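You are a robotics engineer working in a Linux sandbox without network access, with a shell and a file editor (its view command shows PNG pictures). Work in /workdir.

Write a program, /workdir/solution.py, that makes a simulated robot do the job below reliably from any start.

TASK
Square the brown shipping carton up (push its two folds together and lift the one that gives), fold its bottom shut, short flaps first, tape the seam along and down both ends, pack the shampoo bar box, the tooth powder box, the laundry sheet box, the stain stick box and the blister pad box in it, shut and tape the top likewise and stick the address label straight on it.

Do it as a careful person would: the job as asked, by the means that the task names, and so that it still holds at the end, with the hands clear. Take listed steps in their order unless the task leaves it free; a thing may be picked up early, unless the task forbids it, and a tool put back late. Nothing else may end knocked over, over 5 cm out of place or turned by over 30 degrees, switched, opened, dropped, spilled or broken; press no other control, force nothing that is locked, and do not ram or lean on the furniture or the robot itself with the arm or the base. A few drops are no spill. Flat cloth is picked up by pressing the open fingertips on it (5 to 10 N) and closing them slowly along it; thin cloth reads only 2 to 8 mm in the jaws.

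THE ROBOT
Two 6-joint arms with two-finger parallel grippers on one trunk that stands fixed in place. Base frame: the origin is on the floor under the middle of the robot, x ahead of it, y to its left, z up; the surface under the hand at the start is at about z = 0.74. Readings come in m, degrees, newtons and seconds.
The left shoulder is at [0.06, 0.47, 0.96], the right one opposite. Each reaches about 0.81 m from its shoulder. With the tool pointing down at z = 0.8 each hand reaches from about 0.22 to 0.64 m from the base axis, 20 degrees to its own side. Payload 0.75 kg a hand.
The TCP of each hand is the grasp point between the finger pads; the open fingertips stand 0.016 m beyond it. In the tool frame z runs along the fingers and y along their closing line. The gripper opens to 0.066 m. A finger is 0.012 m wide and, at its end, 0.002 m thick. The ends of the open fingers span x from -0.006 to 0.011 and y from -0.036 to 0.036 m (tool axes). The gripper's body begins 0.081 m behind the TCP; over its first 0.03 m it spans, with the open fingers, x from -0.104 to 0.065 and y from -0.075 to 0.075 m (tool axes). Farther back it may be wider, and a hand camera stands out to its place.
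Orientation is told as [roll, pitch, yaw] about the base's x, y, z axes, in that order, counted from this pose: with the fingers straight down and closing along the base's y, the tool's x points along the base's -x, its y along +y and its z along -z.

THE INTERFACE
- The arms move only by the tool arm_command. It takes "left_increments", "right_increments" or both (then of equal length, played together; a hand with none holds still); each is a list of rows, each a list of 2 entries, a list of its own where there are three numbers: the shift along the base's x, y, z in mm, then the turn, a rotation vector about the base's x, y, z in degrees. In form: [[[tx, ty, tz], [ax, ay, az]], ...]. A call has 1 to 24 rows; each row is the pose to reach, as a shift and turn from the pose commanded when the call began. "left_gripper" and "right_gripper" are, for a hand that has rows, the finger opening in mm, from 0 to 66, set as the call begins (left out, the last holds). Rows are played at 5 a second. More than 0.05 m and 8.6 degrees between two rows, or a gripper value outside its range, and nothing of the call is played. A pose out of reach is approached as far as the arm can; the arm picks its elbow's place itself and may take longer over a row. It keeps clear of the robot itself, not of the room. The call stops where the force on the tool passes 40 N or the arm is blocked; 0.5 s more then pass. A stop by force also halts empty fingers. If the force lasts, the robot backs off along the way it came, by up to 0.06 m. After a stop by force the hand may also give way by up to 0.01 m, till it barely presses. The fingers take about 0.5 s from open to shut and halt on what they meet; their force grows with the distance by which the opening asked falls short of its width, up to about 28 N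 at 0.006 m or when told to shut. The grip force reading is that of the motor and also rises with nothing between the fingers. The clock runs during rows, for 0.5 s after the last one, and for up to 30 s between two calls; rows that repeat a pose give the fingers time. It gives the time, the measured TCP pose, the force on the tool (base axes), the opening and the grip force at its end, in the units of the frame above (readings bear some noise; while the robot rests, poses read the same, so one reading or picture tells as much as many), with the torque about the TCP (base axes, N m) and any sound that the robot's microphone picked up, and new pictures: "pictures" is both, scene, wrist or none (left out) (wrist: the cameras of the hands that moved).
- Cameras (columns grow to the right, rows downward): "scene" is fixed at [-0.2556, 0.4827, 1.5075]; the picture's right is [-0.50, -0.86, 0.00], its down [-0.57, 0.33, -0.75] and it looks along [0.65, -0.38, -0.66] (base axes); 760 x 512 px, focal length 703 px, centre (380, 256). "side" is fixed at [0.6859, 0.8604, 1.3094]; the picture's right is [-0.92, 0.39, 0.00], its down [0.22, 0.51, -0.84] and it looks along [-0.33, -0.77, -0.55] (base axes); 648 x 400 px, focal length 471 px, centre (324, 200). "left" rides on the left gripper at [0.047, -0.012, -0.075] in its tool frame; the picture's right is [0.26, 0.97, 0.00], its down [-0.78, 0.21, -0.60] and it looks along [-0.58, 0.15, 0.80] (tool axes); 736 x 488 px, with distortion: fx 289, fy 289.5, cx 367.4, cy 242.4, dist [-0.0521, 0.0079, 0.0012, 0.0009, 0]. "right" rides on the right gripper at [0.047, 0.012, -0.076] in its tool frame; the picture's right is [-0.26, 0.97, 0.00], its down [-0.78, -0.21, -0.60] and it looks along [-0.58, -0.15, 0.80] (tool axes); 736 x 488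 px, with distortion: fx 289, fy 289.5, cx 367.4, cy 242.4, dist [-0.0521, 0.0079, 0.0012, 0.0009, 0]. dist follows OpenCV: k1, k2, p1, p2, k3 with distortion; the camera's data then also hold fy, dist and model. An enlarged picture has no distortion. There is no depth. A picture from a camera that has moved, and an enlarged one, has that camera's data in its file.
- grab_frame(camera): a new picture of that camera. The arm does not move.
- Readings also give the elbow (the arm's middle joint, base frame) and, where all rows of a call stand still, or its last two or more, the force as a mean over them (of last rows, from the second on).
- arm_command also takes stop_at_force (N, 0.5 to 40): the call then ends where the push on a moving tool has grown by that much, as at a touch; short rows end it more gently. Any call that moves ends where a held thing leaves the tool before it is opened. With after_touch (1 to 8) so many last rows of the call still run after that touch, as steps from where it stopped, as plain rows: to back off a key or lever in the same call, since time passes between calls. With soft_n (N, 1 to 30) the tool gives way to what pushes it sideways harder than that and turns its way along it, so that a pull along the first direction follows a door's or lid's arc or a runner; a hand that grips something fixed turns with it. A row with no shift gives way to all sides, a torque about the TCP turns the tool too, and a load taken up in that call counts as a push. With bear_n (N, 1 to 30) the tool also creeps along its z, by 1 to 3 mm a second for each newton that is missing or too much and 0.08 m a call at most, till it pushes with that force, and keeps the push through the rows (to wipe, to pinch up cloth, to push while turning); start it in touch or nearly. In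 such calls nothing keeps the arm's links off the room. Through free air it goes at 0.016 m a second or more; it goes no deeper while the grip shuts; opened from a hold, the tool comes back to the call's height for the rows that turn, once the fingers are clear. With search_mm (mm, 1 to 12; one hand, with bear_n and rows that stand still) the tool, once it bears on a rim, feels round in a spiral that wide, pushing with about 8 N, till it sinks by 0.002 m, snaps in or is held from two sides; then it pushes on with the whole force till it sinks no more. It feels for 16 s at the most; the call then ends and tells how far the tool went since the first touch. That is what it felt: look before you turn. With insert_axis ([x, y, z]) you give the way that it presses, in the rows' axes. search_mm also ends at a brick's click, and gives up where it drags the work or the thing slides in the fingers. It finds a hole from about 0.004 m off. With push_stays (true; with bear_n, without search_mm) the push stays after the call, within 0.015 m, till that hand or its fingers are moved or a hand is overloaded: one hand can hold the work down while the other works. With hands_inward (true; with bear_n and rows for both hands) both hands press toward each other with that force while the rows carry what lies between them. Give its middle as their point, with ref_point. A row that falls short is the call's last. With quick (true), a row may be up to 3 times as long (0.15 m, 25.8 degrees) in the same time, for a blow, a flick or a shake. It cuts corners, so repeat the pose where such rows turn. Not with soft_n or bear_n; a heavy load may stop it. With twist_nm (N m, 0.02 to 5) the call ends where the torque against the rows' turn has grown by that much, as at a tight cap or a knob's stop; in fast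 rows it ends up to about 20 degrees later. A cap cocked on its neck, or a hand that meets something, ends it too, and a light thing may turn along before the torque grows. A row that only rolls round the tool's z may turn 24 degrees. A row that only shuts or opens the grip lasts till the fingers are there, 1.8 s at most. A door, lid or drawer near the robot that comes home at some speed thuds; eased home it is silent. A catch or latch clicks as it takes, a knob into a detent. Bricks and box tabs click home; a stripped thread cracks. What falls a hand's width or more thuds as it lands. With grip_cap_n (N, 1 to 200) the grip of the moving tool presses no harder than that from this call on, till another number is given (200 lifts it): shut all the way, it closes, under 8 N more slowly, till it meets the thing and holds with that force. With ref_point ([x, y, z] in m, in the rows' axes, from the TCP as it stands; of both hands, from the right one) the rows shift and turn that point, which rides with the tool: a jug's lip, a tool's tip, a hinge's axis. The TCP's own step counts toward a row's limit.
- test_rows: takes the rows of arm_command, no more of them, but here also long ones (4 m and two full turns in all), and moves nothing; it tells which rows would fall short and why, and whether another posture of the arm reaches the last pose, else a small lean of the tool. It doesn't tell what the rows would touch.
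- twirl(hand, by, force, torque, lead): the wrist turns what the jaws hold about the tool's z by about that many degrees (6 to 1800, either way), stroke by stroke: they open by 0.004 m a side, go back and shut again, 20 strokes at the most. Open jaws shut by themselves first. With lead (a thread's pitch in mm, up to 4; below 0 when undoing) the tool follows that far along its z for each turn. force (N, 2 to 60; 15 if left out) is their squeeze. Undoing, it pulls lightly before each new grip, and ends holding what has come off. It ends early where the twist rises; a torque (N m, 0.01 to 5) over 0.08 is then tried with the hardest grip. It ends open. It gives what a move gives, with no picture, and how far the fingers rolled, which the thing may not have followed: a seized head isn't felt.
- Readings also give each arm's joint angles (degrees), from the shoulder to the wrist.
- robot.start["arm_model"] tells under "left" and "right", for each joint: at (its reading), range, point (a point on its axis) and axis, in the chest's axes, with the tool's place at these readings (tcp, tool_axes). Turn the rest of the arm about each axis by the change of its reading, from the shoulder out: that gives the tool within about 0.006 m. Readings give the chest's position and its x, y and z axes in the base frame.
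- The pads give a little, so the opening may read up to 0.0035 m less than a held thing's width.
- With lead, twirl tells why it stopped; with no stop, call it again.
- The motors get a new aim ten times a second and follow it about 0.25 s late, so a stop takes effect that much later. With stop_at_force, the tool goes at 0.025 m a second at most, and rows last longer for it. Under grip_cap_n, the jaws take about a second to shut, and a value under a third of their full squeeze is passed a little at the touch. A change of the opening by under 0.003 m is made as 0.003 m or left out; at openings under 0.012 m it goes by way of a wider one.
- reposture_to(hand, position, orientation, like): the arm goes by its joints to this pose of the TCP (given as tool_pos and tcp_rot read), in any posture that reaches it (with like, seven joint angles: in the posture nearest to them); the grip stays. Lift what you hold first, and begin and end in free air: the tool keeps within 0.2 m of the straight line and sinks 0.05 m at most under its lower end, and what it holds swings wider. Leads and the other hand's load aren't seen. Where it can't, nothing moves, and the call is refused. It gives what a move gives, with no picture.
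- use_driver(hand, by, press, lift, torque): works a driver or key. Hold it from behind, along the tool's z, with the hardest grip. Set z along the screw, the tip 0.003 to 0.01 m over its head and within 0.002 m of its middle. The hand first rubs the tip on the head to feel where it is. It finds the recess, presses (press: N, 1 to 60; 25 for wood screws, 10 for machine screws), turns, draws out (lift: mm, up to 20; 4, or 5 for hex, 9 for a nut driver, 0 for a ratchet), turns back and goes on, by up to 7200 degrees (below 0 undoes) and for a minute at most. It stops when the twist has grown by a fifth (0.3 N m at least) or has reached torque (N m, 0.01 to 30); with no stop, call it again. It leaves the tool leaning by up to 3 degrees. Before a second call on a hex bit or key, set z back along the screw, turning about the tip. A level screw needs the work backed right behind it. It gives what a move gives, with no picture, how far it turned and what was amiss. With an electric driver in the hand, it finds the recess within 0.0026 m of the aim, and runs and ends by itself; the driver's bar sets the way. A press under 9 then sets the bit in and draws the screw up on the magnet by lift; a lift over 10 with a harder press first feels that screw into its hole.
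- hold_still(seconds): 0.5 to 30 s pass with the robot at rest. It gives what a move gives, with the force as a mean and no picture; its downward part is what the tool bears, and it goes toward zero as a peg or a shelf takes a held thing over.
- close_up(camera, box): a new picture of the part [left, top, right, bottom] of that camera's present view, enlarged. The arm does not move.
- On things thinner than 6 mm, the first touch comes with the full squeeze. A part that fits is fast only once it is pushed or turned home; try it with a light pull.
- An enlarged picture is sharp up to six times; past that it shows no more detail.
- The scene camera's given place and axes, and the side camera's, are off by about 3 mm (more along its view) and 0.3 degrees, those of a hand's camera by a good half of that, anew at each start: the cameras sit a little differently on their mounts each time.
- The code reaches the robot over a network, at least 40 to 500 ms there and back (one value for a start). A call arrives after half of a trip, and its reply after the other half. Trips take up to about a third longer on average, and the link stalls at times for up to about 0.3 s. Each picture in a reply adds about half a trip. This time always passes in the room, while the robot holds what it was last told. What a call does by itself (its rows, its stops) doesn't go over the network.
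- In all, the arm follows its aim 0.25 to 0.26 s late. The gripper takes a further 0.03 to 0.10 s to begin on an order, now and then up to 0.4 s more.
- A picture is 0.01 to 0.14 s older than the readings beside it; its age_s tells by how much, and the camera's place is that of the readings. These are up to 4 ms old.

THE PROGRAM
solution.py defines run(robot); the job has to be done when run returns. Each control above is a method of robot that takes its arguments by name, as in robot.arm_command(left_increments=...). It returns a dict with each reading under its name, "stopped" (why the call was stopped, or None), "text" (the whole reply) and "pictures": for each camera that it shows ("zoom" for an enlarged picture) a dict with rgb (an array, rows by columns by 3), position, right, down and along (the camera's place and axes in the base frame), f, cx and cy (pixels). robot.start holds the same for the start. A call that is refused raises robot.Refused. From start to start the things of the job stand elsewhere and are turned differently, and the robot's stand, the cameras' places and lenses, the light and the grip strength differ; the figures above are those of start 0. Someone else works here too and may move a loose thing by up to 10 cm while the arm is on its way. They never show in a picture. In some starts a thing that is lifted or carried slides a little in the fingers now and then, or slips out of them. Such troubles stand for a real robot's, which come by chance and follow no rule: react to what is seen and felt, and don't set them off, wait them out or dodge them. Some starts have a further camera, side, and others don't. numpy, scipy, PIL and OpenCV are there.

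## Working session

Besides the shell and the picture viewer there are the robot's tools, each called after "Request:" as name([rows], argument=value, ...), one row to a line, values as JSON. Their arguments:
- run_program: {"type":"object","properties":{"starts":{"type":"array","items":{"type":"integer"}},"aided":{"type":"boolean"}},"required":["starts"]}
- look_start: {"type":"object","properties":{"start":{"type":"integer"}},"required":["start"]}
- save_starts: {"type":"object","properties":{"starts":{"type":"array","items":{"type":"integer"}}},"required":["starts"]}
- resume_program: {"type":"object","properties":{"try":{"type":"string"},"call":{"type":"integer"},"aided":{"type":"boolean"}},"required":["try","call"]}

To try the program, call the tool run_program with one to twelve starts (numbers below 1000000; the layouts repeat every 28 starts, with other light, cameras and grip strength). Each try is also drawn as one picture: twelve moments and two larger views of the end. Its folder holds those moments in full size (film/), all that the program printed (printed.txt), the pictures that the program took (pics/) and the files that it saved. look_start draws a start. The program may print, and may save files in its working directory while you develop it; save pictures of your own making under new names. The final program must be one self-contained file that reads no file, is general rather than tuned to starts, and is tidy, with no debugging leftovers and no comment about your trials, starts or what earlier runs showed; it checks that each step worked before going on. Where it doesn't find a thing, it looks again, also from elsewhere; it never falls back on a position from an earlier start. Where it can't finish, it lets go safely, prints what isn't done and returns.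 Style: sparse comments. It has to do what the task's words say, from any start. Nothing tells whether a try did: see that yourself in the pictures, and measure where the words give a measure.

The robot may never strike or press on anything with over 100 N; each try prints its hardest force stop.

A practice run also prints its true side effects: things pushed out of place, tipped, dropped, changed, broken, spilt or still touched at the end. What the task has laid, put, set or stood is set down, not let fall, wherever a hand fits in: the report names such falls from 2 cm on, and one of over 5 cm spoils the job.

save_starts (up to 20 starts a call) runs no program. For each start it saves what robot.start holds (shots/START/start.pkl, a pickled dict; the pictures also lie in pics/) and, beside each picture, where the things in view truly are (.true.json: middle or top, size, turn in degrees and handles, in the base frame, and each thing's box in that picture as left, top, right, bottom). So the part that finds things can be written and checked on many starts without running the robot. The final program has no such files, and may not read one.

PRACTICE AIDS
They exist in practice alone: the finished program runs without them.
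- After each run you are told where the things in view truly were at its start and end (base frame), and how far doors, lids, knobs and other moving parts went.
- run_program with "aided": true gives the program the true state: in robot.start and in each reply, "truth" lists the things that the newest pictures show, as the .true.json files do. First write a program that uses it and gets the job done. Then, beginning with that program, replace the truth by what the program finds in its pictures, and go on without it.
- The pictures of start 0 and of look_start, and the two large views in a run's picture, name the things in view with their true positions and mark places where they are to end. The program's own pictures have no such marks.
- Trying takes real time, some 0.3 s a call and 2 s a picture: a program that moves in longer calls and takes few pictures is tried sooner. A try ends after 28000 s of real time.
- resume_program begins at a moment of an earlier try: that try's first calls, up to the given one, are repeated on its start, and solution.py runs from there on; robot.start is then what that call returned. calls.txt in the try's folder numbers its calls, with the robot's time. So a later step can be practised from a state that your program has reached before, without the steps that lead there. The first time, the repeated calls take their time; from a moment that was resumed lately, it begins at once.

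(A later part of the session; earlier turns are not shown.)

```bash
cd /workdir; cat src/g_calib.py src/h_watch.py src/i_boxes.py
```

```text
def flat_outline(slots):
    """Points on the rim of the flat carton's upper face, with the rim's direction and its outward side."""
    left, slot, right, gap = -(LONG + SHORT) / 2, (SHORT - LONG) / 2, (LONG + SHORT) / 2, 0.0025
    at = lambda u, w: vec(u, w, 0.0068 + 0.0059 * min((u - left) / SHORT, 1))
    sides = [(at(left, -0.045), at(left, 0.045), -X, 5), (at(right, -0.045), at(right, 0.045), X, 5)]
    for s in (1, -1):
        near, short, long = s * 0.055, s * 0.1338, s * HALF
        sides += [(at(left + gap, short), at(slot - gap, short), s * Y, 8), (at(slot + gap, long), at(right - gap, long), s * Y, 14),
                  (at(left + gap, near), at(left + gap, short), -X, 5), (at(right - gap, near), at(right - gap, long), X, 5)]
        if slots:
            sides += [(at(slot - gap, near), at(slot - gap, short), X, 4), (at(slot + gap, near), at(slot + gap, long), -X, 4)]
    rows = [(p, unit(b - a), out) for a, b, out, n in sides for p in np.linspace(a, b, n + 2)[1:-1]]
    return [np.array(column) for column in zip(*rows)]


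def flat_edges(view, camera, points, along, outward, reach):
    """Look across the rim, as far as `reach` pixels, for where the face's colour ends. Gives which points were found, the pixels and normals."""
    def tones(px):
        f = view.sample(view.logs, px)
        return np.stack([f[..., 0] - f[..., 2], f[..., 0] - f[..., 1], f.mean(-1)], -1)

    inner = tones(view.project(0.6 * points + 0.4 * points.mean(0), camera))
    face = np.median(inner[inner[:, 2] > np.percentile(inner[:, 2], 85) - 0.5], 0)
    px = view.project(points, camera)
    t = view.project(points + 1e-3 * along, camera) - px
    t /= np.linalg.norm(t, axis=1)[:, None] + 1e-9
    n = t[:, ::-1] * (1, -1)
    n *= np.sign(((view.project(points + 1e-3 * outward, camera) - px) * n).sum(1))[:, None]
    s = np.arange(-reach - 3, reach + 3.1, 0.5)
    profile = np.mean([tones(px[:, None] + s[:, None] * n[:, None] + k * t[:, None]) for k in (-1, 0, 1)], 0)
    f = np.dstack([profile[..., 0], np.exp(profile[..., 2] - face[2])])
    inside = (np.abs(profile[:, :-6] - face) < (0.15, 0.07, 0.5)).all(2)
    step = np.linalg.norm(f[:, 6:] - f[:, :-6], axis=2) * inside * np.exp(-0.5 * (s[3:-3] / reach) ** 2)
    k, rows = step.argmax(1), np.arange(len(px))
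    fine = np.linalg.norm(f[:, 4:-2] - f[:, 2:-4], axis=2)
    w = np.maximum(fine - 0.3 * fine[rows, k][:, None], 0) * (np.abs(np.arange(step.shape[1]) - k[:, None]) <= 3)
    found = px + ((w * s[3:-3]).sum(1) / (w.sum(1) + 1e-9))[:, None] * n
    good = (step[rows, k] > 0.2) & (tones(found + 7 * n)[:, 2] > face[2] - 0.9)
    return np.nonzero(good)[0], found[good], n[good]


def calibrate(views, arms, flat):
    """Fit the joints' zero errors, the cameras' mounts and the flat carton's pose to pictures of it. Also gives the worst picture's share of good edges."""
    names = sorted({v.name for v in views})
    spread = np.r_[8, 8, 1.5, [1.2, 0.7, 0.5, 3.5, 1.2, 3.5] * 2,
                   np.ravel([(1.2, 1.2, 1.2, 0.2, 0.2, 0.2) if name in arms else (2, 2, 3, 0.2, 0.2, 0.2) for name in names])]
    bent = [v.q + Arm.FLEX * arms[v.name].chain.torques(v.q) if v.name in arms else None for v in views]

    def parts(x):
        return dict(zip(arms, x[3:15].reshape(2, 6))), {name: Pose(y[:3] / 1000, from_rotvec(y[3:])) for name, y in zip(names, x[15:].reshape(-1, 6))}

    def cameras(x):
        offsets, mounts = parts(x)
        return [(v.told if q is None else arms[v.name].chain.forward(q + offsets[v.name]) @ v.mount) @ mounts[v.name] for v, q in zip(views, bent)]

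    def misses(x):
        rim = nudged(flat, x) @ points
        return [((v.project(rim[k], camera) - px) * n).sum(1) for v, camera, (k, px, n) in zip(views, cameras(x), seen)]

    x = np.zeros(len(spread))
    for reach in (45, 30, 18, 10, 5, 3):
        points, along, outward = flat_outline(reach <= 5)
        pose = nudged(flat, x)
        seen = [flat_edges(v, camera, pose @ points, along @ pose.R.T, outward @ pose.R.T, reach) for v, camera in zip(views, cameras(x))]
        x = refine(lambda y: np.concatenate(misses(y)), x, spread, max(reach / 4, 0.8))[0]
    return nudged(flat, x), *parts(x), min(np.sum(np.abs(r) < 1.5) / len(points) for v, r in zip(views, misses(x)) if v.name in arms)
class Watching(Machine):
    """Keeps track of where things are."""

    def __init__(self, robot):
        super().__init__(robot)
        self.fixed = {name: View(p, name) for name, p in robot.start["pictures"].items() if name in ("scene", "side")}
        self.tables, self.mounts, self.boxes = {}, {}, {}
        self.flat = self.carton = self.gun = self.label = None

    def obstacles(self, but=None):
        blocks = [box for name, box in self.boxes.items() if name != but]
        if self.gun:
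            blocks += [b.at(self.gun) for b in GUN_HULL]
        if self.label:
            blocks.append(FEEDER.at(self.label))
        if self.carton:
            blocks.append(self.carton.hull())
        return blocks

    def picture(self, name, at=None, half=0.25):
        """A hand camera's view, or a fixed camera's, enlarged round a place."""
        whole, box = self.fixed.get(name), None
        if whole and at is not None:
            span = whole.size / whole.size[1] * whole.f[0] * half / norm(whole.pose.p - at)
            box = np.clip(whole.project(at) + np.outer((-1, 1), span), 0, whole.size).astype(int)
        if box is not None and np.ptp(box, axis=0).min() > 30:
            view = View(self.robot.close_up(camera=name, box=box.ravel().tolist())["pictures"]["zoom"], name)
        else:
            view = View(self.robot.grab_frame(camera=name)["pictures"][name], name)
        if not whole:
            arm = self.arms[name]
            view.q, view.mount, view.slack = arm.q.copy(), arm.told.inv() @ view.told, 20
            view.pose, view.hidden = arm.pose @ view.mount, [arm.pose @ points for points in arm.in_sight()]
        if self.mounts:
            view.pose, view.slack = view.pose @ self.mounts[name], 2
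        view.table = self.tables[name] if name in self.tables else table_colour([view])
        return view

    def look(self, at=None, half=0.25, hands=HANDS):
        return [self.picture(name, at, half) for name in (*self.fixed, *hands)]

    def facing(self, arm, eye, at):
        """A handy pose at `eye` from which the hand's camera sees a place."""
        def cost(pose):
            q, margin = arm.chain.solve(pose)
            return np.abs(q - arm.q).max() - 20 * min(margin, q[4] - 10, 20) - 2e4 * min(arm.room(pose, 0.066, blocks)[0], 0.03)

        d, blocks = unit(at - eye), self.obstacles()
        return min((Pose(eye, rot(d, roll) @ aim(d, X) @ rot(Y, 17)) for roll in range(0, 360, 30)), key=cost)

    def watch(self, at, find, what, hands=HANDS, offset=(-0.06, 0.28, 0.21), half=0.25):
        """Look at a place with the hands drawn back to their sides, and again from elsewhere if `find` gives nothing."""
        for k, shift in enumerate(((0, 0, 0), (0.07, 0.03, 0.05), (-0.05, -0.06, 0.1))):
            eyes = {name: at + (vec(*offset) + shift) * (1, 1 if name == "left" else -1, 1) for name in hands}
            self.swing(**{name: self.facing(self.arms[name], eye, at) for name, eye in eyes.items()}, grip=dict.fromkeys(hands, 66), rest=1)
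            found = find(self.look(at, half + 0.12 * k, hands))
            if found:
                return found
        raise Trouble(f"{what} is not to be seen where it should be")

    def see_flat(self):
        self.flat = self.watch(self.flat.p if self.flat else vec(0.42, 0, TABLE), find_flat, "the flat carton", offset=(-0.06, 0.22, 0.26), half=0.3)
        return self.flat

    def see_carton(self, guess=None, **looseness):
        self.carton = guess = (guess or self.carton).resting()
        self.carton = self.watch(guess.pose.p, lambda views: find_carton(views, guess, **looseness), "the carton")
        return self.carton

    def glance(self, **looseness):
        """Check on the carton without moving the hands."""
        self.carton = find_carton(self.look(self.carton.pose.p), self.carton, **looseness) or self.carton
        return self.carton

    def see_gun(self):
        self.gun = self.watch(self.gun.p, lambda views: find_gun(views, self.gun), "the tape gun", ["right"], (-0.1, 0.02, 0.22), 0.2)

    def see_label(self):
        self.label = self.watch(self.label.p, lambda views: find_label(views, self.label), "the label", ["right"], (-0.08, 0, 0.15), 0.12)

    def see_boxes(self, views):
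        """Note the boxes on the table that these views show. Gives the names of those that they don't."""
        mask = self.carton.hull().distance(Plan.spots(TABLE + 0.03)) > 0 if self.carton else 1
        found = {name: find_box(views, name, box, mask) for name, box in self.boxes.items()}
        self.boxes.update({name: box for name, box in found.items() if box})
        return [name for name, box in found.items() if not box]

    def learn_arms(self):
        """Look at the flat carton from several postures to learn where the hands truly are."""
        self.mounts = {}
        self.flat = find_flat(self.look(hands=())) or self.see_flat()
        views = self.look(hands=())
        for x, y, z, roll in ((0.33, 0.14, 0.96, -30), (0.27, 0.32, 0.94, -100), (0.47, 0.28, 0.94, -95), (0.52, 0.38, 0.94, 105)):
            eyes = [(vec(x, side * y, z), unit(self.flat.p - vec(x, side * y, z)), side * roll) for side in (1, -1)]
            self.swing(*[Pose(p, rot(d, spin) @ aim(d, np.cross(Z, d)) @ rot(Y, 17)) for p, d, spin in eyes], rest=1)
            for name, arm in self.arms.items():
                arm.learn()
                views.append(self.picture(name))
        self.flat, offsets, self.mounts, share = calibrate(views, self.arms, self.flat)
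        self.tables = {name: table_colour([v for v in views if v.name == name]) for name in self.mounts}
        for name, arm in self.arms.items():
            arm.offset = offsets[name]
            arm.let_be()
        if share < 0.1:
            raise Trouble("the pictures of the flat carton don't agree")

    def survey(self):
        """Find the table's edge, the boxes, the tape gun and the label."""
        views, found = self.look(hands=()), {}
        finders = {"tape gun": find_gun, "label": find_label, **{name: partial(find_box, name=name) for name in BOXES}}
        for k, (left, right) in enumerate((((0.3, 0.36), (0.33, -0.28)), ((0.48, 0.28), (0.46, -0.42)), ((0.48, 0.5), (0.3, -0.5)), ((0.44, 0.12), (0.44, -0.16)))):
            self.swing(*[Pose((*p, 1.03), hand(0, 90)) for p in (left, right)], rest=1)
            views += [self.picture(name) for name in HANDS]
            if k:
                found = {name: found.get(name) or find(views) for name, find in finders.items()}
                if all(found.values()):
                    self.edge, self.gun, self.label, self.boxes = find_edge(views), found.pop("tape gun"), found.pop("label"), found
                    self.bare = Plan.evidence(views, weigh((range(DARK), -1), ([BARE], 1)), TABLE) > 0.3
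                    return
        raise Trouble("not found: " + ", ".join(name for name in found if not found[name]))
SKEWS = [(yaw, roll) for roll in (0, 12, -12, 22, -22) for yaw in (0, 12, -12, 24, -24)]
ANY_GRIP = range(0, 51, 10), (0, 0.014, 0.028), SKEWS
# In the order of packing: the hand's pitches and shifts on the box, the carton's end that it goes to, and its lean there.
STOWAGE = {"shampoo bar": ((23, 18), (0.012, 0.018), 1, 20), "tooth powder": ((31, 26), (0.005, 0.015), 1, -20),
           "blister pad": ((-3, -8, 2), (-0.016, -0.023), -1, 20), "stain stick": ((0, -6, 4), (-0.018, -0.028), -1, -20),
           "laundry sheet": ((14, 8, 20, 28), (0, 0.012, -0.012), 0, 0)}


def box_grip(box, pitch, shift=0.0, yaw=0.0, roll=0.0):
    """The hand in the box's frame, leaning toward its x, and the opening; None if the jaws cannot hold it so."""
    R = rot(Z, yaw) @ rot(X, roll) @ hand(0, 90 - pitch)
    top = box.size[2] / 2
    low = (fingers(0.066) @ R.T)[:, 2].min()
    pose = Pose((-shift, 0, max(0.005 - 0.0001 * abs(roll) - top, top - 0.026) - low), R)
    sides = grid(np.linspace(-0.5, 0.5, 26), (-0.5, 0.5), np.linspace(-0.5, 0.5, 13)) * box.size
    seen = pose.inv() @ sides
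    caught = (np.abs(seen[:, 0] - 0.001) < 0.008) & (seen[:, 2] < 0.016)
    deep = sides[caught & (sides[:, 2] < top - 0.007), 1]
    if len(deep) and deep.min() < 0 < deep.max() and np.ptp(seen[caught, 1]) < 0.057:
        y = seen[caught, 1]
        return pose @ Pose((0, (y.min() + y.max()) / 2, 0)), min(np.ptp(y) + 0.022, 0.066)


def best_grip(arm, box, blocks, pitches, shifts, skews=((0, 0),)):
    """The roomiest way to take a box: the box as it will be held, the hand in its frame and the opening."""
    best = -np.inf, None
    for yaw, roll in skews:
        for pitch in pitches:
            for shift in shifts:
                worth = -0.1 * abs(pitch - pitches[0]) - 100 * abs(shift - shifts[0]) - 0.12 * abs(yaw) - 0.2 * abs(roll)
                grip = worth + 10 > best[0] and box_grip(box, pitch, shift, yaw, roll)
                for held in (box.pose, box.pose.turned(Z, 180)) if grip else ():
                    gap, margin = arm.room(held @ grip[0], grip[1], blocks)
                    score = worth + min(1000 * gap - 2, margin - 3, 10)
                    if gap > 0.002 and margin > 3 and score > best[0]:
                        best = score, (Block(held, box.size), *grip)
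    return best[1]


def footprint(box):
    return box.pose @ (grid(np.linspace(-0.5, 0.5, 5), (-0.5, 0, 0.5), [-0.4]) * box.size)


class Handling(Watching):
    """Picks boxes up and puts them aside."""

    def pick(self, arm, name, box, grip, jaws):
        """Take a box after a last look at it, and lift it clear of the others."""
        blocks, grasp = self.obstacles(name), box.pose @ grip
        backs = [grasp.moved(up * Z - back * grasp.R[:, 2]) for back, up in ((0.1, 0.01), (0.07, 0.05), (0.04, 0.08))]
        aloof = next((p for p in backs if np.all(np.array(arm.room(p, jaws, blocks)) > (0.006, 3))), backs[-1])
        arm.point = vec(0, 0, 0)
        self.swing(**{arm.name: aloof}, grip={arm.name: 66})
        self.settle(arm, within=0.0015)
        seen = find_box([self.picture(arm.name)], name, box)
        if not seen or seen.size[2] != box.size[2] or np.any(np.array(seen.pose.gap(box.pose)) > (0.015, 12)):
            raise Trouble(f"the {name} box is not where it was")
        grasp = seen.pose @ grip
        self.move(**{arm.name: grasp.moved(0.005 * Z - 0.04 * grasp.R[:, 2])}, grip={arm.name: 1000 * jaws})
        self.settle(arm, within=0.0015)
        self.move(**{arm.name: grasp}, speed=0.06)
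        self.move(grip={arm.name: 0}, rest=4, grip_cap_n=9)
        if not -0.008 < arm.width - box.size[1] < 0.014:
            raise Trouble(f"the jaws missed the {name} box")
        del self.boxes[name]
        arm.load, arm.held, arm.cargo = [(-0.7 * Z, vec(0, 0, 0))], [Block(grip.inv(), box.size)], name
        self.move(**{arm.name: grasp.moved(0.055 * Z)})

    def set_down(self, arm, pose, jaws):
        self.move(**{arm.name: pose.moved(0.012 * Z)}, speed=0.1)
        self.settle(arm, within=0.002)
        if arm.width < 0.015:
            raise Trouble(f"the {arm.cargo} box slipped out")
        self.move(**{arm.name: pose}, speed=0.04)
        arm.load, arm.held, arm.cargo = [], [], None
        self.move(grip={arm.name: 1000 * jaws}, rest=2, grip_cap_n=200)

    def handy(self, name, box):
        """How the left hand can take a box for packing while the carton stands at the work place."""
        upright = [] if self.carton else [Block((0, 0, 0.095), (0.26, 0.19, 0.19)).at(self.place)]
        return best_grip(self.left, box, self.obstacles(name) + upright, *STOWAGE[name][:2])

    def parking(self, arm, name, box, grip, jaws):
        """A free place for a box that is handy for the left hand. The right hand passes it on by way of the flat carton."""
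        blocks, shoulder, spots = self.obstacles(name), self.left.chain.shoulder, []
        relay = arm is self.right and self.flat
        for spot in self.flat @ grid(np.arange(-0.15, 0.16, 0.03), (-0.06, 0, 0.06), [0.011]) if relay else grid(
                np.arange(self.edge.p[0] + 0.06, 0.64, 0.02), np.arange(-0.1, 0.6, 0.02), [TABLE]):
            for turn in (0, 25, -25, 50, -50, 90, -90):
                there = Block(level(*spot + box.size[2] / 2 * Z, heading(spot - shoulder) + turn), box.size)
                gap = min(b.distance(footprint(there)).min() for b in blocks + ([] if relay else self.zones))
                if gap > 0.018 and (relay or Plan.read(self.bare, footprint(Block(there.pose, box.size + 0.03))).mean() > 0.9):
                    spots.append((min(gap, 0.05) - 0.2 * abs(norm((spot - shoulder)[:2]) - 0.42) - 0.0001 * abs(turn), there))
        for _, there in sorted(spots, key=lambda s: -s[0]):
            if np.all(np.array(arm.room(there.pose @ grip, jaws, blocks)) > (0.008, 10)):
                if self.handy(name, there) if arm is self.left else best_grip(self.left, there, blocks, range(0, 51, 10), [0]):
                    return there

    def nudge(self, box):
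        """Push the far end of a box outward, so that it comes to point at the left shoulder."""
        arm = self.left
        out = heading(box.pose.p - arm.chain.shoulder)
        skew = wrap(box.pose.yaw - out, 180)
        pose, side = level(*box.pose.p, out + skew), np.sign(skew)
        touch = lambda back: pose @ vec(box.size[0] / 2 - 0.014, side * (box.size[1] / 2 + back), 0.012 - box.size[2] / 2)
        at = lambda p: tip_at(p, hand(out, 45), -0.0025)
        pivot = pose @ vec(-box.size[0] / 2, 0, 0)
        arm.point = vec(0, 0, 0.016)
        self.swing(at(touch(0.02) + 0.09 * Z), grip={"left": 0})
        self.move(at(touch(0.02)), speed=0.08)
        self.move([at(pivot + rot(Z, -side * a) @ (touch(0) - pivot)) for a in np.linspace(0, 42, 7)], speed=0.04)
        self.move(arm.goal.moved(-0.12 * arm.goal.R[:, 2]), grip={"left": 66})

    def put_aside(self, names):
        """Move the first of these boxes that can be taken to a better place, or else turn one."""
        for arm in self.arms.values():
            for name in names:
                way = best_grip(arm, self.boxes[name], self.obstacles(name), *ANY_GRIP)
                there = way and self.parking(arm, name, *way)
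                if there:
                    goal = there.pose @ way[1]
                    self.pick(arm, name, *way)
                    self.swing(**{arm.name: goal.moved(0.055 * Z)})
                    self.set_down(arm, goal, way[2])
                    self.boxes[name] = there
                    self.move(**{arm.name: [goal.moved(-0.04 * goal.R[:, 2]), goal.moved(0.06 * Z - 0.08 * goal.R[:, 2])]})
                    if arm is self.right:
                        self.swing(right=Pose((0.35, -0.35, 1.03), hand(0, 90)))
                    return
        self.nudge(self.boxes[names[0]])
        self.find_boxes()

    def find_boxes(self):
        """Look for the boxes that are still on the table."""
        views = self.look(hands=())
        for x, y in ((0.33, 0.33), (0.48, 0.24), (0.46, 0.48), (0.42, 0.1)):
            self.swing(Pose((x, y, 1.04), hand(0, 90)), grip={"left": 66}, rest=1)
            views.append(self.picture("left"))
            lost = self.see_boxes(views)
            if not lost:
                return
        raise Trouble("not found: " + ", ".join(lost))
```

```bash
cd /workdir; cat src/j_square.py src/k_fold.py src/l_tape.py
```

```text
class Squaring(Handling):
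    def choose_place(self):
        """The work place, where the carton can turn clear of the gun, and where the flat carton should lie for squaring."""
        x, gun = max(0.37, self.edge.p[0] + 0.102), [b.at(self.gun) for b in GUN_HULL]
        y = next((y for y in np.arange(0, 0.1, 0.01) if min(b.distance(vec(x, y, GUN_LEVEL)) for b in gun) > 0.168), 0.1)
        self.place = level(x, y, TABLE, -90)
        spots = [level(x, y, TABLE, -90) for y in np.arange(0, 0.16, 0.005)]
        self.berth = next((spot for spot in spots if self.lies_well(spot.moved(-0.012 * Y))), spots[-1])

    def lies_well(self, flat):
        rim = np.vstack([grid([0.2], np.linspace(-HALF, HALF, 9), [0.02]), grid([0.235], (-0.03, 0, 0.03), [0.02])])
        clear = min(b.at(self.gun).distance(flat @ rim).min() for b in GUN_HULL) > 0.008
        return clear and abs(wrap(flat.yaw + 90)) < 9 and abs(flat.p[0] - self.place.p[0]) < 0.035 and -0.03 < flat.p[1] < self.place.p[1] + 0.1

    def make_room(self):
        """Put aside the boxes that are in the carton's way or that the left hand can't take as they lie."""
        self.choose_place()
        end = self.flat if self.lies_well(self.flat) else self.berth
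        self.zones = [FLAT.at(self.flat.blend(end, s)) for s in (0, 0.25, 0.5, 0.75, 1)]
        self.zones += [Block((-0.22, 0, 0), (0.05, 0.09, 0.1)).at(end), Block((0, 0, 0), (0.33, 0.33, 0.1)).at(self.place)]
        for _ in range(12):
            amiss = [name for name, box in self.boxes.items()
                     if min(zone.distance(footprint(box)).min() for zone in self.zones) < 0.004 or not self.handy(name, box)]
            if not amiss:
                return
            self.put_aside(amiss)
        raise Trouble("the boxes stay in the way")

    def drag(self, flat, goal):
        """Press a fingertip of each hand on the flat carton and slide it toward the goal."""
        end = flat.blend(goal, 50 / max(50, flat.gap(goal)[1]))
        pressing = lambda arm, p: tip_at(p, hand(heading(p - arm.chain.shoulder), 77), 0.0075)
        spots = grid(np.linspace(-0.175, 0.175, 11), np.linspace(-0.105, 0.105, 7), [0.008])
        ends = np.array([flat @ spots, flat.blend(end, 0.5) @ spots, end @ spots])
        ease = [np.array([min(arm.ease([pressing(arm, p) for p in way]), 20, 500 * (way[:, 0].min() - max(self.edge.p[0] + 0.01, 0.27))) for way in ends.swapaxes(0, 1)])
                - 30 * np.abs(spots[:, 1]) for arm in self.arms.values()]
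        apart = (ends[:, :, None, 1] - ends[:, None, :, 1]).min(0)
        worth = np.minimum(np.minimum.outer(*ease), 200 * (apart - 0.15)) + 10 * apart
        chosen = spots[list(np.unravel_index(worth.argmax(), worth.shape))]
        at = lambda s, up=0.0: [pressing(arm, flat.blend(end, s) @ p + up * Z) for arm, p in zip(self.arms.values(), chosen)]
        self.touch_with((0.0075, 0, 0.016))
        self.swing(*at(0, 0.08), grip=each(0))
        self.move(*at(0, 0.012), speed=0.1)
        self.settle(self.left, self.right, within=0.002)
        self.feel(self.left, self.right, first=0.012, reach=0.027)
        chosen[:, 2] = [arm.tip[2] - TABLE for arm in self.arms.values()]
        pulls = {name: 2 * unit(end @ p - flat @ p) - 5 * Z for name, p in zip(HANDS, chosen)}
        self.move(*at(0), push=pulls)
        self.both([at(s) for s in np.linspace(0, 1, 7)[1:]], speed=0.06)
        self.move(push=each(0))
        self.move(*at(1, 0.06))
        self.flat = end

    def slide_flat(self):
        for _ in range(5):
            if self.lies_well(self.see_flat()):
                return
            self.drag(self.flat, self.berth)
        raise Trouble("the flat carton can't be slid to the work place")

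    def square(self, flat, over=137):
        """Push the folds together, lift the right one, and bend the corners well past square so that they stay open."""
        left, right, e, jaws = self.left, self.right, flat.R[:, 0], 0.022
        self.touch_with((0.0075, 0, 0.016), (0.0025, -jaws / 2, 0.016))
        stop = lambda p, dip=66: tip_at(p, hand(flat.yaw, dip, 180), 0.0075)
        hook = lambda p, dip=76: tip_at(p, hand(flat.yaw + 180, dip, 90), 0.0025, -jaws / 2)
        arc = lambda angle: SHORT * (sincos(angle)[1] * e + sincos(angle)[0] * Z)
        heel, toe = flat @ vec(-(LONG + SHORT) / 2, 0, 0.0041), flat @ vec((LONG + SHORT) / 2, 0, 0.002)
        self.swing(stop(heel - 0.012 * e + 0.09 * Z), hook(toe + 0.006 * e + 0.09 * Z), grip={"left": 60, "right": 1000 * jaws})
        self.move(stop(heel - 0.012 * e + 0.012 * Z), hook(toe + 0.006 * e + 0.018 * Z), speed=0.1)
        self.settle(left, right, within=0.002)
        self.feel(left, right, first=0.012, reach=0.03)
        heel[2], toe[2] = left.tip[2], right.tip[2] + 0.0066
        for rise, force in ((0, 13), (-0.001, 16), (0.001, 16)):
            self.move(stop(heel - 0.012 * e + 0.0015 * Z), hook(toe + 0.006 * e + rise * Z), speed=0.04)
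            self.settle(right, within=0.0007)
            self.move(stop(heel + 0.0005 * Z), hook(toe + rise * Z), speed=0.02)
            self.move(push={"left": 7 * e - 2 * Z, "right": -7 * e})
            span = (right.tip - left.tip) @ e
            self.move(right=hook(toe + arc(10) - arc(2)), speed=0.04, push={"left": force * e - 2 * Z, "right": -force * e})
            self.move(right=hook(toe + arc(21) - arc(2)), speed=0.05, push={"left": 8 * e - 2 * Z, "right": -8 * e})
            if 0.007 < span - (right.tip - left.tip) @ e < 0.02:
                break
            self.move(right=hook(toe + 0.002 * Z), speed=0.06, push={"left": 2 * e, "right": -2 * e})
            self.move(push=each(0))
        else:
            raise Trouble("the carton did not open")
        shift = ((left.tip - heel) @ e) * e
        heel, pivot = heel + shift + 0.0007 * Z, toe + shift - arc(2)
        slid = lambda angle: min(0.13, (arc(21) - arc(angle)) @ e) * e
        for angles, force in ((np.linspace(21, 45, 5), 4), (np.linspace(45, 84, 7), 3)):
            self.move([stop(heel + slid(t), np.interp(t, [50, 84], [66, 58])) for t in angles[1:]],
                      [hook(pivot + slid(t) + arc(t), np.interp(t, [21, 84], [76, 70])) for t in angles[1:]],
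                      speed=0.07, push={"left": force * e, "right": -force * unit(pivot + arc(angles[-1]) - heel)})
        angle = np.degrees(np.arccos(np.clip((SHORT + (right.tip - left.tip) @ e - span) / SHORT, -1, 1)))
        self.move(push={"right": -2 * e})
        self.feel(right, first=0.003, reach=0.015)
        pivot = right.tip - arc(angle) - 0.006 * Z
        self.move(right=hook(pivot + arc(angle), 70), speed=0.03)
        self.move(left.goal.moved(0.003 * Z - 0.02 * e), speed=0.04, push={"left": 0})
        self.move(left.goal.moved(-0.22 * left.goal.R[:, 2]))
        bent = lambda t, slack=0.0: hook(pivot + arc(t) * (1 + slack), np.interp(t, [100, over], [70, 62]))
        self.move(right=[bent(t) for t in np.linspace(angle, over, 13)[1:]], speed=0.06)
        self.move(right=[bent(t, (over - t) / 500) for t in np.linspace(over, 95, 7)[1:]], speed=0.06, push={"right": 0})
        self.move(right=[right.goal.moved(0.03 * (Z + e)), right.goal.moved(0.08 * Z + 0.06 * e)])
        return Carton(Pose(pivot - 0.1 * e, flat.R @ rot(X, 90)), 73)

    def open_carton(self):
        self.slide_flat()
        self.see_carton(self.square(self.flat), skew=15)
        self.flat = None

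    def stand(self):
        """Pinch the lying tube by its upper flap, hang it up and set it on its far flaps."""
        arm, tube = self.right, self.carton
        upright = Carton(self.place, tube.corner).resting()
        pinches = [Pose((along, CARD / 2, FLAP - 0.016), rot(Y, lean) @ aim(-Z, -Y)) for along, lean in ((0, 30), (0, 40), (0.015, 45), (0.03, 50))]
        pinch = next((p for p in pinches if arm.ease([upright.flap(BACK, 0) @ p]) > 3), pinches[-1])
        held = lambda carton, bend: carton.flap(BACK, -bend) @ pinch
        start, back = held(tube, 18), 0.05 * tube.pose.R[:, 2]
        arm.point = vec(0, 0, 0)
        self.swing(right=start.moved(back + 0.11 * Z), grip={"right": 55})
        self.move(right=[start.moved(back - 0.016 * Z), start.moved(-0.016 * Z)], speed=0.12)
        self.move(right=start, grip={"right": 0}, speed=0.03, rest=3)
        leg = upright.hinge(FRONT, -1) @ (FLAP * Z)
        tilted = lambda angle, bend: held(upright, bend).turned(upright.pose.R[:, 0], angle, leg)
        path = [start.blend(tilted(22, 16).moved(0.015 * Z), s).moved(0.05 * np.sin(np.pi * s) ** 0.5 * Z) for s in np.linspace(0.02, 1, 12)]
        self.move(right=[start.moved(0.02 * Z)] + path, speed=0.12, turn=25)
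        self.move(right=[tilted(22, 16), tilted(11, 8), tilted(0, 0).moved(-0.001 * Z)], speed=0.06)
        self.move(grip={"right": 40}, rest=2)
        self.move(right=arm.goal.moved(0.04 * Z - 0.05 * Y))
        self.see_carton(upright, skew=8)
def on_short_flaps(carton, angle, out=0.0, up=0.0):
    """Each hand's lower pad against a short flap."""
    return [tip_at(carton.flap(k, angle) @ vec(0, CARD + out, 0.062) + up * Z, hand(heading(-carton.hinge(k).R[:, 1]), 62, 90), y=-0.016)
            for k in (LEFT, RIGHT)]


def across_corners(carton, roll, jaws, up=(0, 0), along=0.085):
    """Each hand's jaws round one end of a long flap, the lower finger lying on the short flap."""
    return [carton.hinge(k) @ tip_at(vec(-along, -0.05, h - 0.004), hand(0, 30, roll + flip), y=side * jaws / 2)
            for k, flip, side, h in zip((BACK, FRONT), (180, 0), (1, -1), np.zeros(2) + up)]


def on_long_flaps(carton, angle, out=0.0, up=0.0):
    return [tip_at(carton.flap(k, angle) @ vec(-0.012, CARD + out + 0.005 * sincos(angle)[1], 0.066) + up * Z, hand(carton.yaw + turn, 47, 180))
            for k, turn in ((BACK, -8), (FRONT, 168))]


def astride_seam(carton, along, up=0.0):
    return tip_at(carton.pose @ vec(along, 0, TOP + up), hand(carton.yaw, 47, 180), -0.0025)


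class Folding(Squaring):
    def fold_short(self):
        tube = self.carton
        at = lambda angle, **where: on_short_flaps(tube.but(corner=np.interp(angle, [15, 60], [tube.corner, 88])), angle, **where)
        self.touch_with((0.0025, 0, 0.016))
        self.swing(*at(0, out=0.016, up=0.06), grip=each(32))
        self.move(*at(0, out=0.016), speed=0.08)
        self.both([at(angle) for angle in (0, 15, 30, 45, 60)], speed=0.04)
        self.both([at(angle) for angle in (80, 100, 112)], speed=0.06, rest=3)
        self.both([at(90), at(60), at(60, up=0.09)], speed=0.1)
        self.see_carton(tube.but(corner=88, upper=SHORT_IN), flaps=(4, 12, 4, 12))
        if self.carton.upper[[LEFT, RIGHT]].min() < 30:
            raise Trouble("a short flap stands up")

    def break_long(self):
        """Hold the short flaps down and bend the long flaps in over their edges."""
        carton = self.carton
        at = partial(across_corners, carton)
        self.touch_with((0.0025, 0.033, 0.016), (0.0025, -0.033, 0.016))
        self.swing(*at(10, 0.066, 0.1), grip=each(66))
        self.settle(self.left, self.right, within=0.002)
        self.both([at(10, 0.066, 0.04), at(10, 0.066, 0.01)], speed=0.08)
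        self.move(*at(22, 0.066, -0.004), push=each(-14 * Z), speed=0.03)
        up = vec(self.left.tip[2], self.right.tip[2]) - carton.pose.p[2] - HALF_SHORT
        for rolls in ((22, 35, 50), (60, 72), (84, 96)):
            self.both([at(roll, 0.066, up) for roll in rolls], turn=25)
        for jaws in (56, 46):
            self.both([at(96, jaws / 1000, up)], grip=each(jaws), rest=4)
        self.both([at(80, 0.066, up + 0.004)], grip=each(66), push=each(0))
        self.both([at(70, 0.066, up + 0.008, 0.1), at(70, 0.066, up + 0.02, 0.14), at(70, 0.066, 0.06, 0.175)], speed=0.08)
        self.see_carton(carton.but(upper=LONG_IN), flaps=(15, 8, 15, 8))
        if self.carton.upper[[FRONT, BACK]].min() < 20:
            raise Trouble("a long flap is caught behind the short ones")

    def shut_long(self):
        """Push the long flaps down. The left hand stays on the seam."""
        carton = self.carton
        at = partial(on_long_flaps, carton)
        self.touch_with((0.0025, 0, 0.016))
        self.swing(*at(32, out=0.018, up=0.05), grip=each(0))
        self.move(*at(32, out=0.018), speed=0.1)
        self.both([at(angle) for angle in (32, 45, 60, 78, 93)], speed=0.05)
        self.left.point = vec(-0.0025, 0, 0.016)
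        self.move([astride_seam(carton, *key) for key in ((-0.04, 0.006), (-0.08, 0.006), (-0.08, 0))], grip={"left": 50}, speed=0.05)
        self.move(push={"left": -20 * Z})
        self.move(right=self.right.goal.moved(0.08 * Z + 0.04 * carton.pose.R[:, 0]))
        if self.left.tip[2] > carton.pose.p[2] + TOP + 0.01:
            raise Trouble("the long flaps don't go down")
        self.carton = carton.but(corner=90, upper=SHUT)
        self.swing(right=self.facing(self.right, carton.pose.p + (-0.06, -0.28, 0.21), carton.pose.p), grip={"right": 66}, rest=1)
        self.glance()

    def hold_seam(self):
        self.left.point = vec(-0.0025, 0, 0.016)
        self.swing(astride_seam(self.carton, -0.08, 0.05), grip={"left": 56})
        self.move(astride_seam(self.carton, -0.08), speed=0.06)
        self.move(push={"left": -20 * Z})

    def leave_seam(self):
        self.move(push={"left": 0})
        self.move(self.left.goal.moved(0.08 * Z))
ROLLER = vec(0.1415, -0.0505, 0)
PINCH = vec(-0.072, -0.019, -0.002)
NOSE = vec(0.153, -0.05, -0.029)
TIPS = vec(0, 0, 0.014)


def gun_at(roller, azimuth, pitch):
    """The gun upright, its roller at that place, drawn toward the azimuth with its handle raised by the pitch."""
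    way = toward(azimuth)
    side = np.cross(Z, way)
    R = rot(side, 90 - pitch) @ np.column_stack([-Z, -way, side])
    return Pose(roller - R @ ROLLER, R)


def gun_grasp(dip, pinch=PINCH):
    R = aim(toward(0, dip), Y)
    return Pose(pinch - R @ TIPS, R)


# Lifted, the gun turns about the fingertips till it hangs nearly in line with the fingers.
HANGING = gun_grasp(6).inv()


def find_held_gun(views, tool, guess):
    """The gun's pose in the hand."""
    def held(x):
        return guess.turned(Y, x[0], TIPS) @ Pose(x[1:4] / 1000).turned(Z, x[4], PINCH).turned(X, x[5], PINCH)

    def fitted(swing):
        start = vec(swing, 0, 0, 0, 0, 0)
        fit = Fit(views, lambda x: [b.at(tool @ held(start + x)) for b in GUN], vec(12, 8, 3, 4, 5, 3), GUN_COLOURS, 25, 0.01)
        fit.held = held(start + fit.x)
        return fit

    fit = best_of(map(fitted, (0, -15, 15, -30, 30)), 0.45, 20)
    return fit and fit.held


class Taping(Folding):
    def gun_lift(self, gun):
        """The hand's way from the handle up. The gun tips on its nose and turns in the jaws till it lies as it is held."""
        pinch, hang = self.grip.inv() @ TIPS, np.degrees(np.arctan2(-self.grip.R[0, 0], self.grip.R[2, 0]))

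        def tipped(s, dip, drag):
            lying = gun.moved(-drag * min(2 * s, 1) * gun.R[:, 0])
            return lying.turned(gun.R[:, 1], 66 * s, lying @ NOSE) @ gun_grasp(dip + s * (hang - dip), pinch)

        paths = [[tipped(s, dip, drag) for s in np.linspace(0, 1, 9)] for drag in (0, 0.04, 0.08, 0.12) for dip in (68, 76, 84, 92, 60, 52)]
        path = max(paths, key=lambda path: min(self.right.ease(path), 8))
        return path + [self.right.drawn_in(path[-1].moved(0.08 * Z - 0.03 * gun.R[:, 0]))]

    def take_gun(self):
        arm, self.grip = self.right, HANGING
        self.see_gun()
        gun, (grasp, *lift, high) = self.gun, self.gun_lift(self.gun)
        arm.point = vec(0, 0, 0)
        self.swing(right=grasp.moved(0.08 * Z), grip={"right": 60})
        self.move(right=grasp.moved(0.045 * Z))
        self.settle(arm)
        self.move(right=grasp, speed=0.05)
        self.move(grip={"right": 0}, rest=3)
        if not 0.012 < arm.width < 0.03:
            raise Trouble("the jaws missed the gun's handle")
        self.gun_place, self.gun = self.gun_place or gun, None
        arm.load, arm.point, arm.cargo = [(-1.8 * Z, vec(0, 0, 0))], self.grip @ ROLLER, "gun"
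        self.move(right=lift, speed=0.08)
        arm.load = [(-3.4 * Z, self.grip @ vec(0.02, 0, 0))]
        self.move(right=high, speed=0.1)

    def see_grip(self):
        """Look how the gun sits in the jaws."""
        arm = self.right
        self.move(right=arm.goal, rest=1)
        self.grip = find_held_gun(self.look(arm.pose @ self.grip.p, 0.2, ["right"]), arm.pose, self.grip) or self.grip

    def carry_gun(self, pose):
        """Turn the gun about its middle on the way, so that it sweeps little room."""
        middle = Pose(self.grip.p)
        start, end = self.right.goal @ middle, pose @ middle
        self.move(right=[start.blend(end, s).moved(0.04 * np.sin(np.pi * s) * Z) @ middle.inv() for s in np.linspace(0, 1, 13)[1:]])

    def put_gun(self):
        arm = self.right
        self.carry_gun(self.gun_lift(self.gun_place)[-1])
        self.see_grip()
        grasp, *lift, _ = self.gun_lift(self.gun_place)
        self.move(right=lift[-1].moved(0.015 * Z), speed=0.1)
        self.settle(arm, within=0.002)
        arm.load = [(-1.8 * Z, vec(0, 0, 0))]
        self.move(right=lift[-1].moved(-0.001 * Z), speed=0.03)
        self.move(right=[pose.moved(-0.001 * Z) for pose in lift[::-1]], speed=0.08)
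        arm.load = []
        self.move(right=grasp.moved(0.001 * Z), speed=0.04)
        self.move(grip={"right": 60}, rest=2)
        self.gun, arm.cargo = self.gun_place, None
        self.move(right=grasp.moved(0.08 * Z))

    def unwind(self, spots):
        """Take the roller to one spot after the other till tape is heard to come off the roll."""
        before = self.rips
        for pose in spots:
            self.move(right=pose, speed=0.04)
            if self.rips > before:
                return True
        return False

    def draw_tape(self, taped):
        """Lay a strip from the middle of the seam to its right end and down the wall. Tape lies there already as far as `taped`."""
        arm, carton = self.right, self.carton
        way, side, top = carton.pose.R[:, 0], carton.pose.R[:, 1], carton.pose @ (TOP * Z)
        pressed = lambda nod: self.grip @ Pose((0, 0, 0)).turned(Z, nod, PINCH)

        def at(along, across, up, pitch=30, nod=5.0):
            return gun_at(top + along * way + across * side + up * Z, carton.yaw, pitch) @ pressed(nod).inv()

        feeder = [FEEDER.at(self.label)]
        steep = next((pitch for pitch in range(14, 24, 2) if arm.room(at(0.14, 0, -0.065, pitch, -2), 0.02, feeder)[0] > 0.008), 24)
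        wall = lambda out, across, up: at(LONG / 2 + out, across, up, steep, -2)
        self.carry_gun(at(0.08, 0, 0.1))
        self.see_grip()
        self.move(right=[at(0.02, 0, 0.08), at(-0.01, 0, 0.04)])
        self.settle(arm, within=0.002)
        arm.point, before, silent = pressed(5) @ ROLLER, self.rips, 0
        self.move(right=at(-0.01, 0, 0.012), speed=0.04, push={"right": -5 * Z})
        for u in np.arange(-0.01, 0.115, 0.02):
            if u < taped or u < 0 and self.rips > before:
                self.move(right=at(u, 0, 0.012), speed=0.04)
            else:
                silent += not self.unwind([at(u, 0, 0.012), at(u + 0.003, 0, 0.008), at(u - 0.005, 0.012, 0.008), at(u, -0.012, 0.006)])
        self.move(right=at(0.112, 0, 0.04), push={"right": 0}, speed=0.06)
        self.move(right=[at(0.16, 0, 0.035), wall(0.04, 0, -0.012), wall(0.018, 0, -0.012)], speed=0.07)
        arm.point, before = pressed(-2) @ ROLLER, self.rips
        self.move(push={"right": -6.5 * way})
        if self.rips == before:
            silent += not self.unwind([wall(0.016, 0, h) for h in (-0.012, -0.006, 0, 0.006)] + [wall(0.012, 0, -0.012), wall(0.012, 0, -0.024)])
        first = (arm.goal @ arm.point - top)[2]
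        for h in (first - 0.02, first - 0.04):
            silent += not self.unwind([wall(0.016, 0, h), wall(0.014, 0, h - 0.007), wall(0.012, 0.008, h + 0.01), wall(0.012, -0.008, h)])
        self.move(right=arm.goal.moved(0.02 * way), push={"right": 0}, speed=0.04)
        self.move(right=at(0.19, 0, 0.05, 30, -2), speed=0.08)
        return silent

    def tape_half(self, taped):
        if not self.left.push.any():
            self.hold_seam()
        self.take_gun()
        self.draw_tape(taped)
        self.leave_seam()
        self.put_gun()
        if self.see_carton(flaps=(8, 2, 8, 2)).upper.min() < 75:
            raise Trouble("the tape doesn't hold the flaps down")
```

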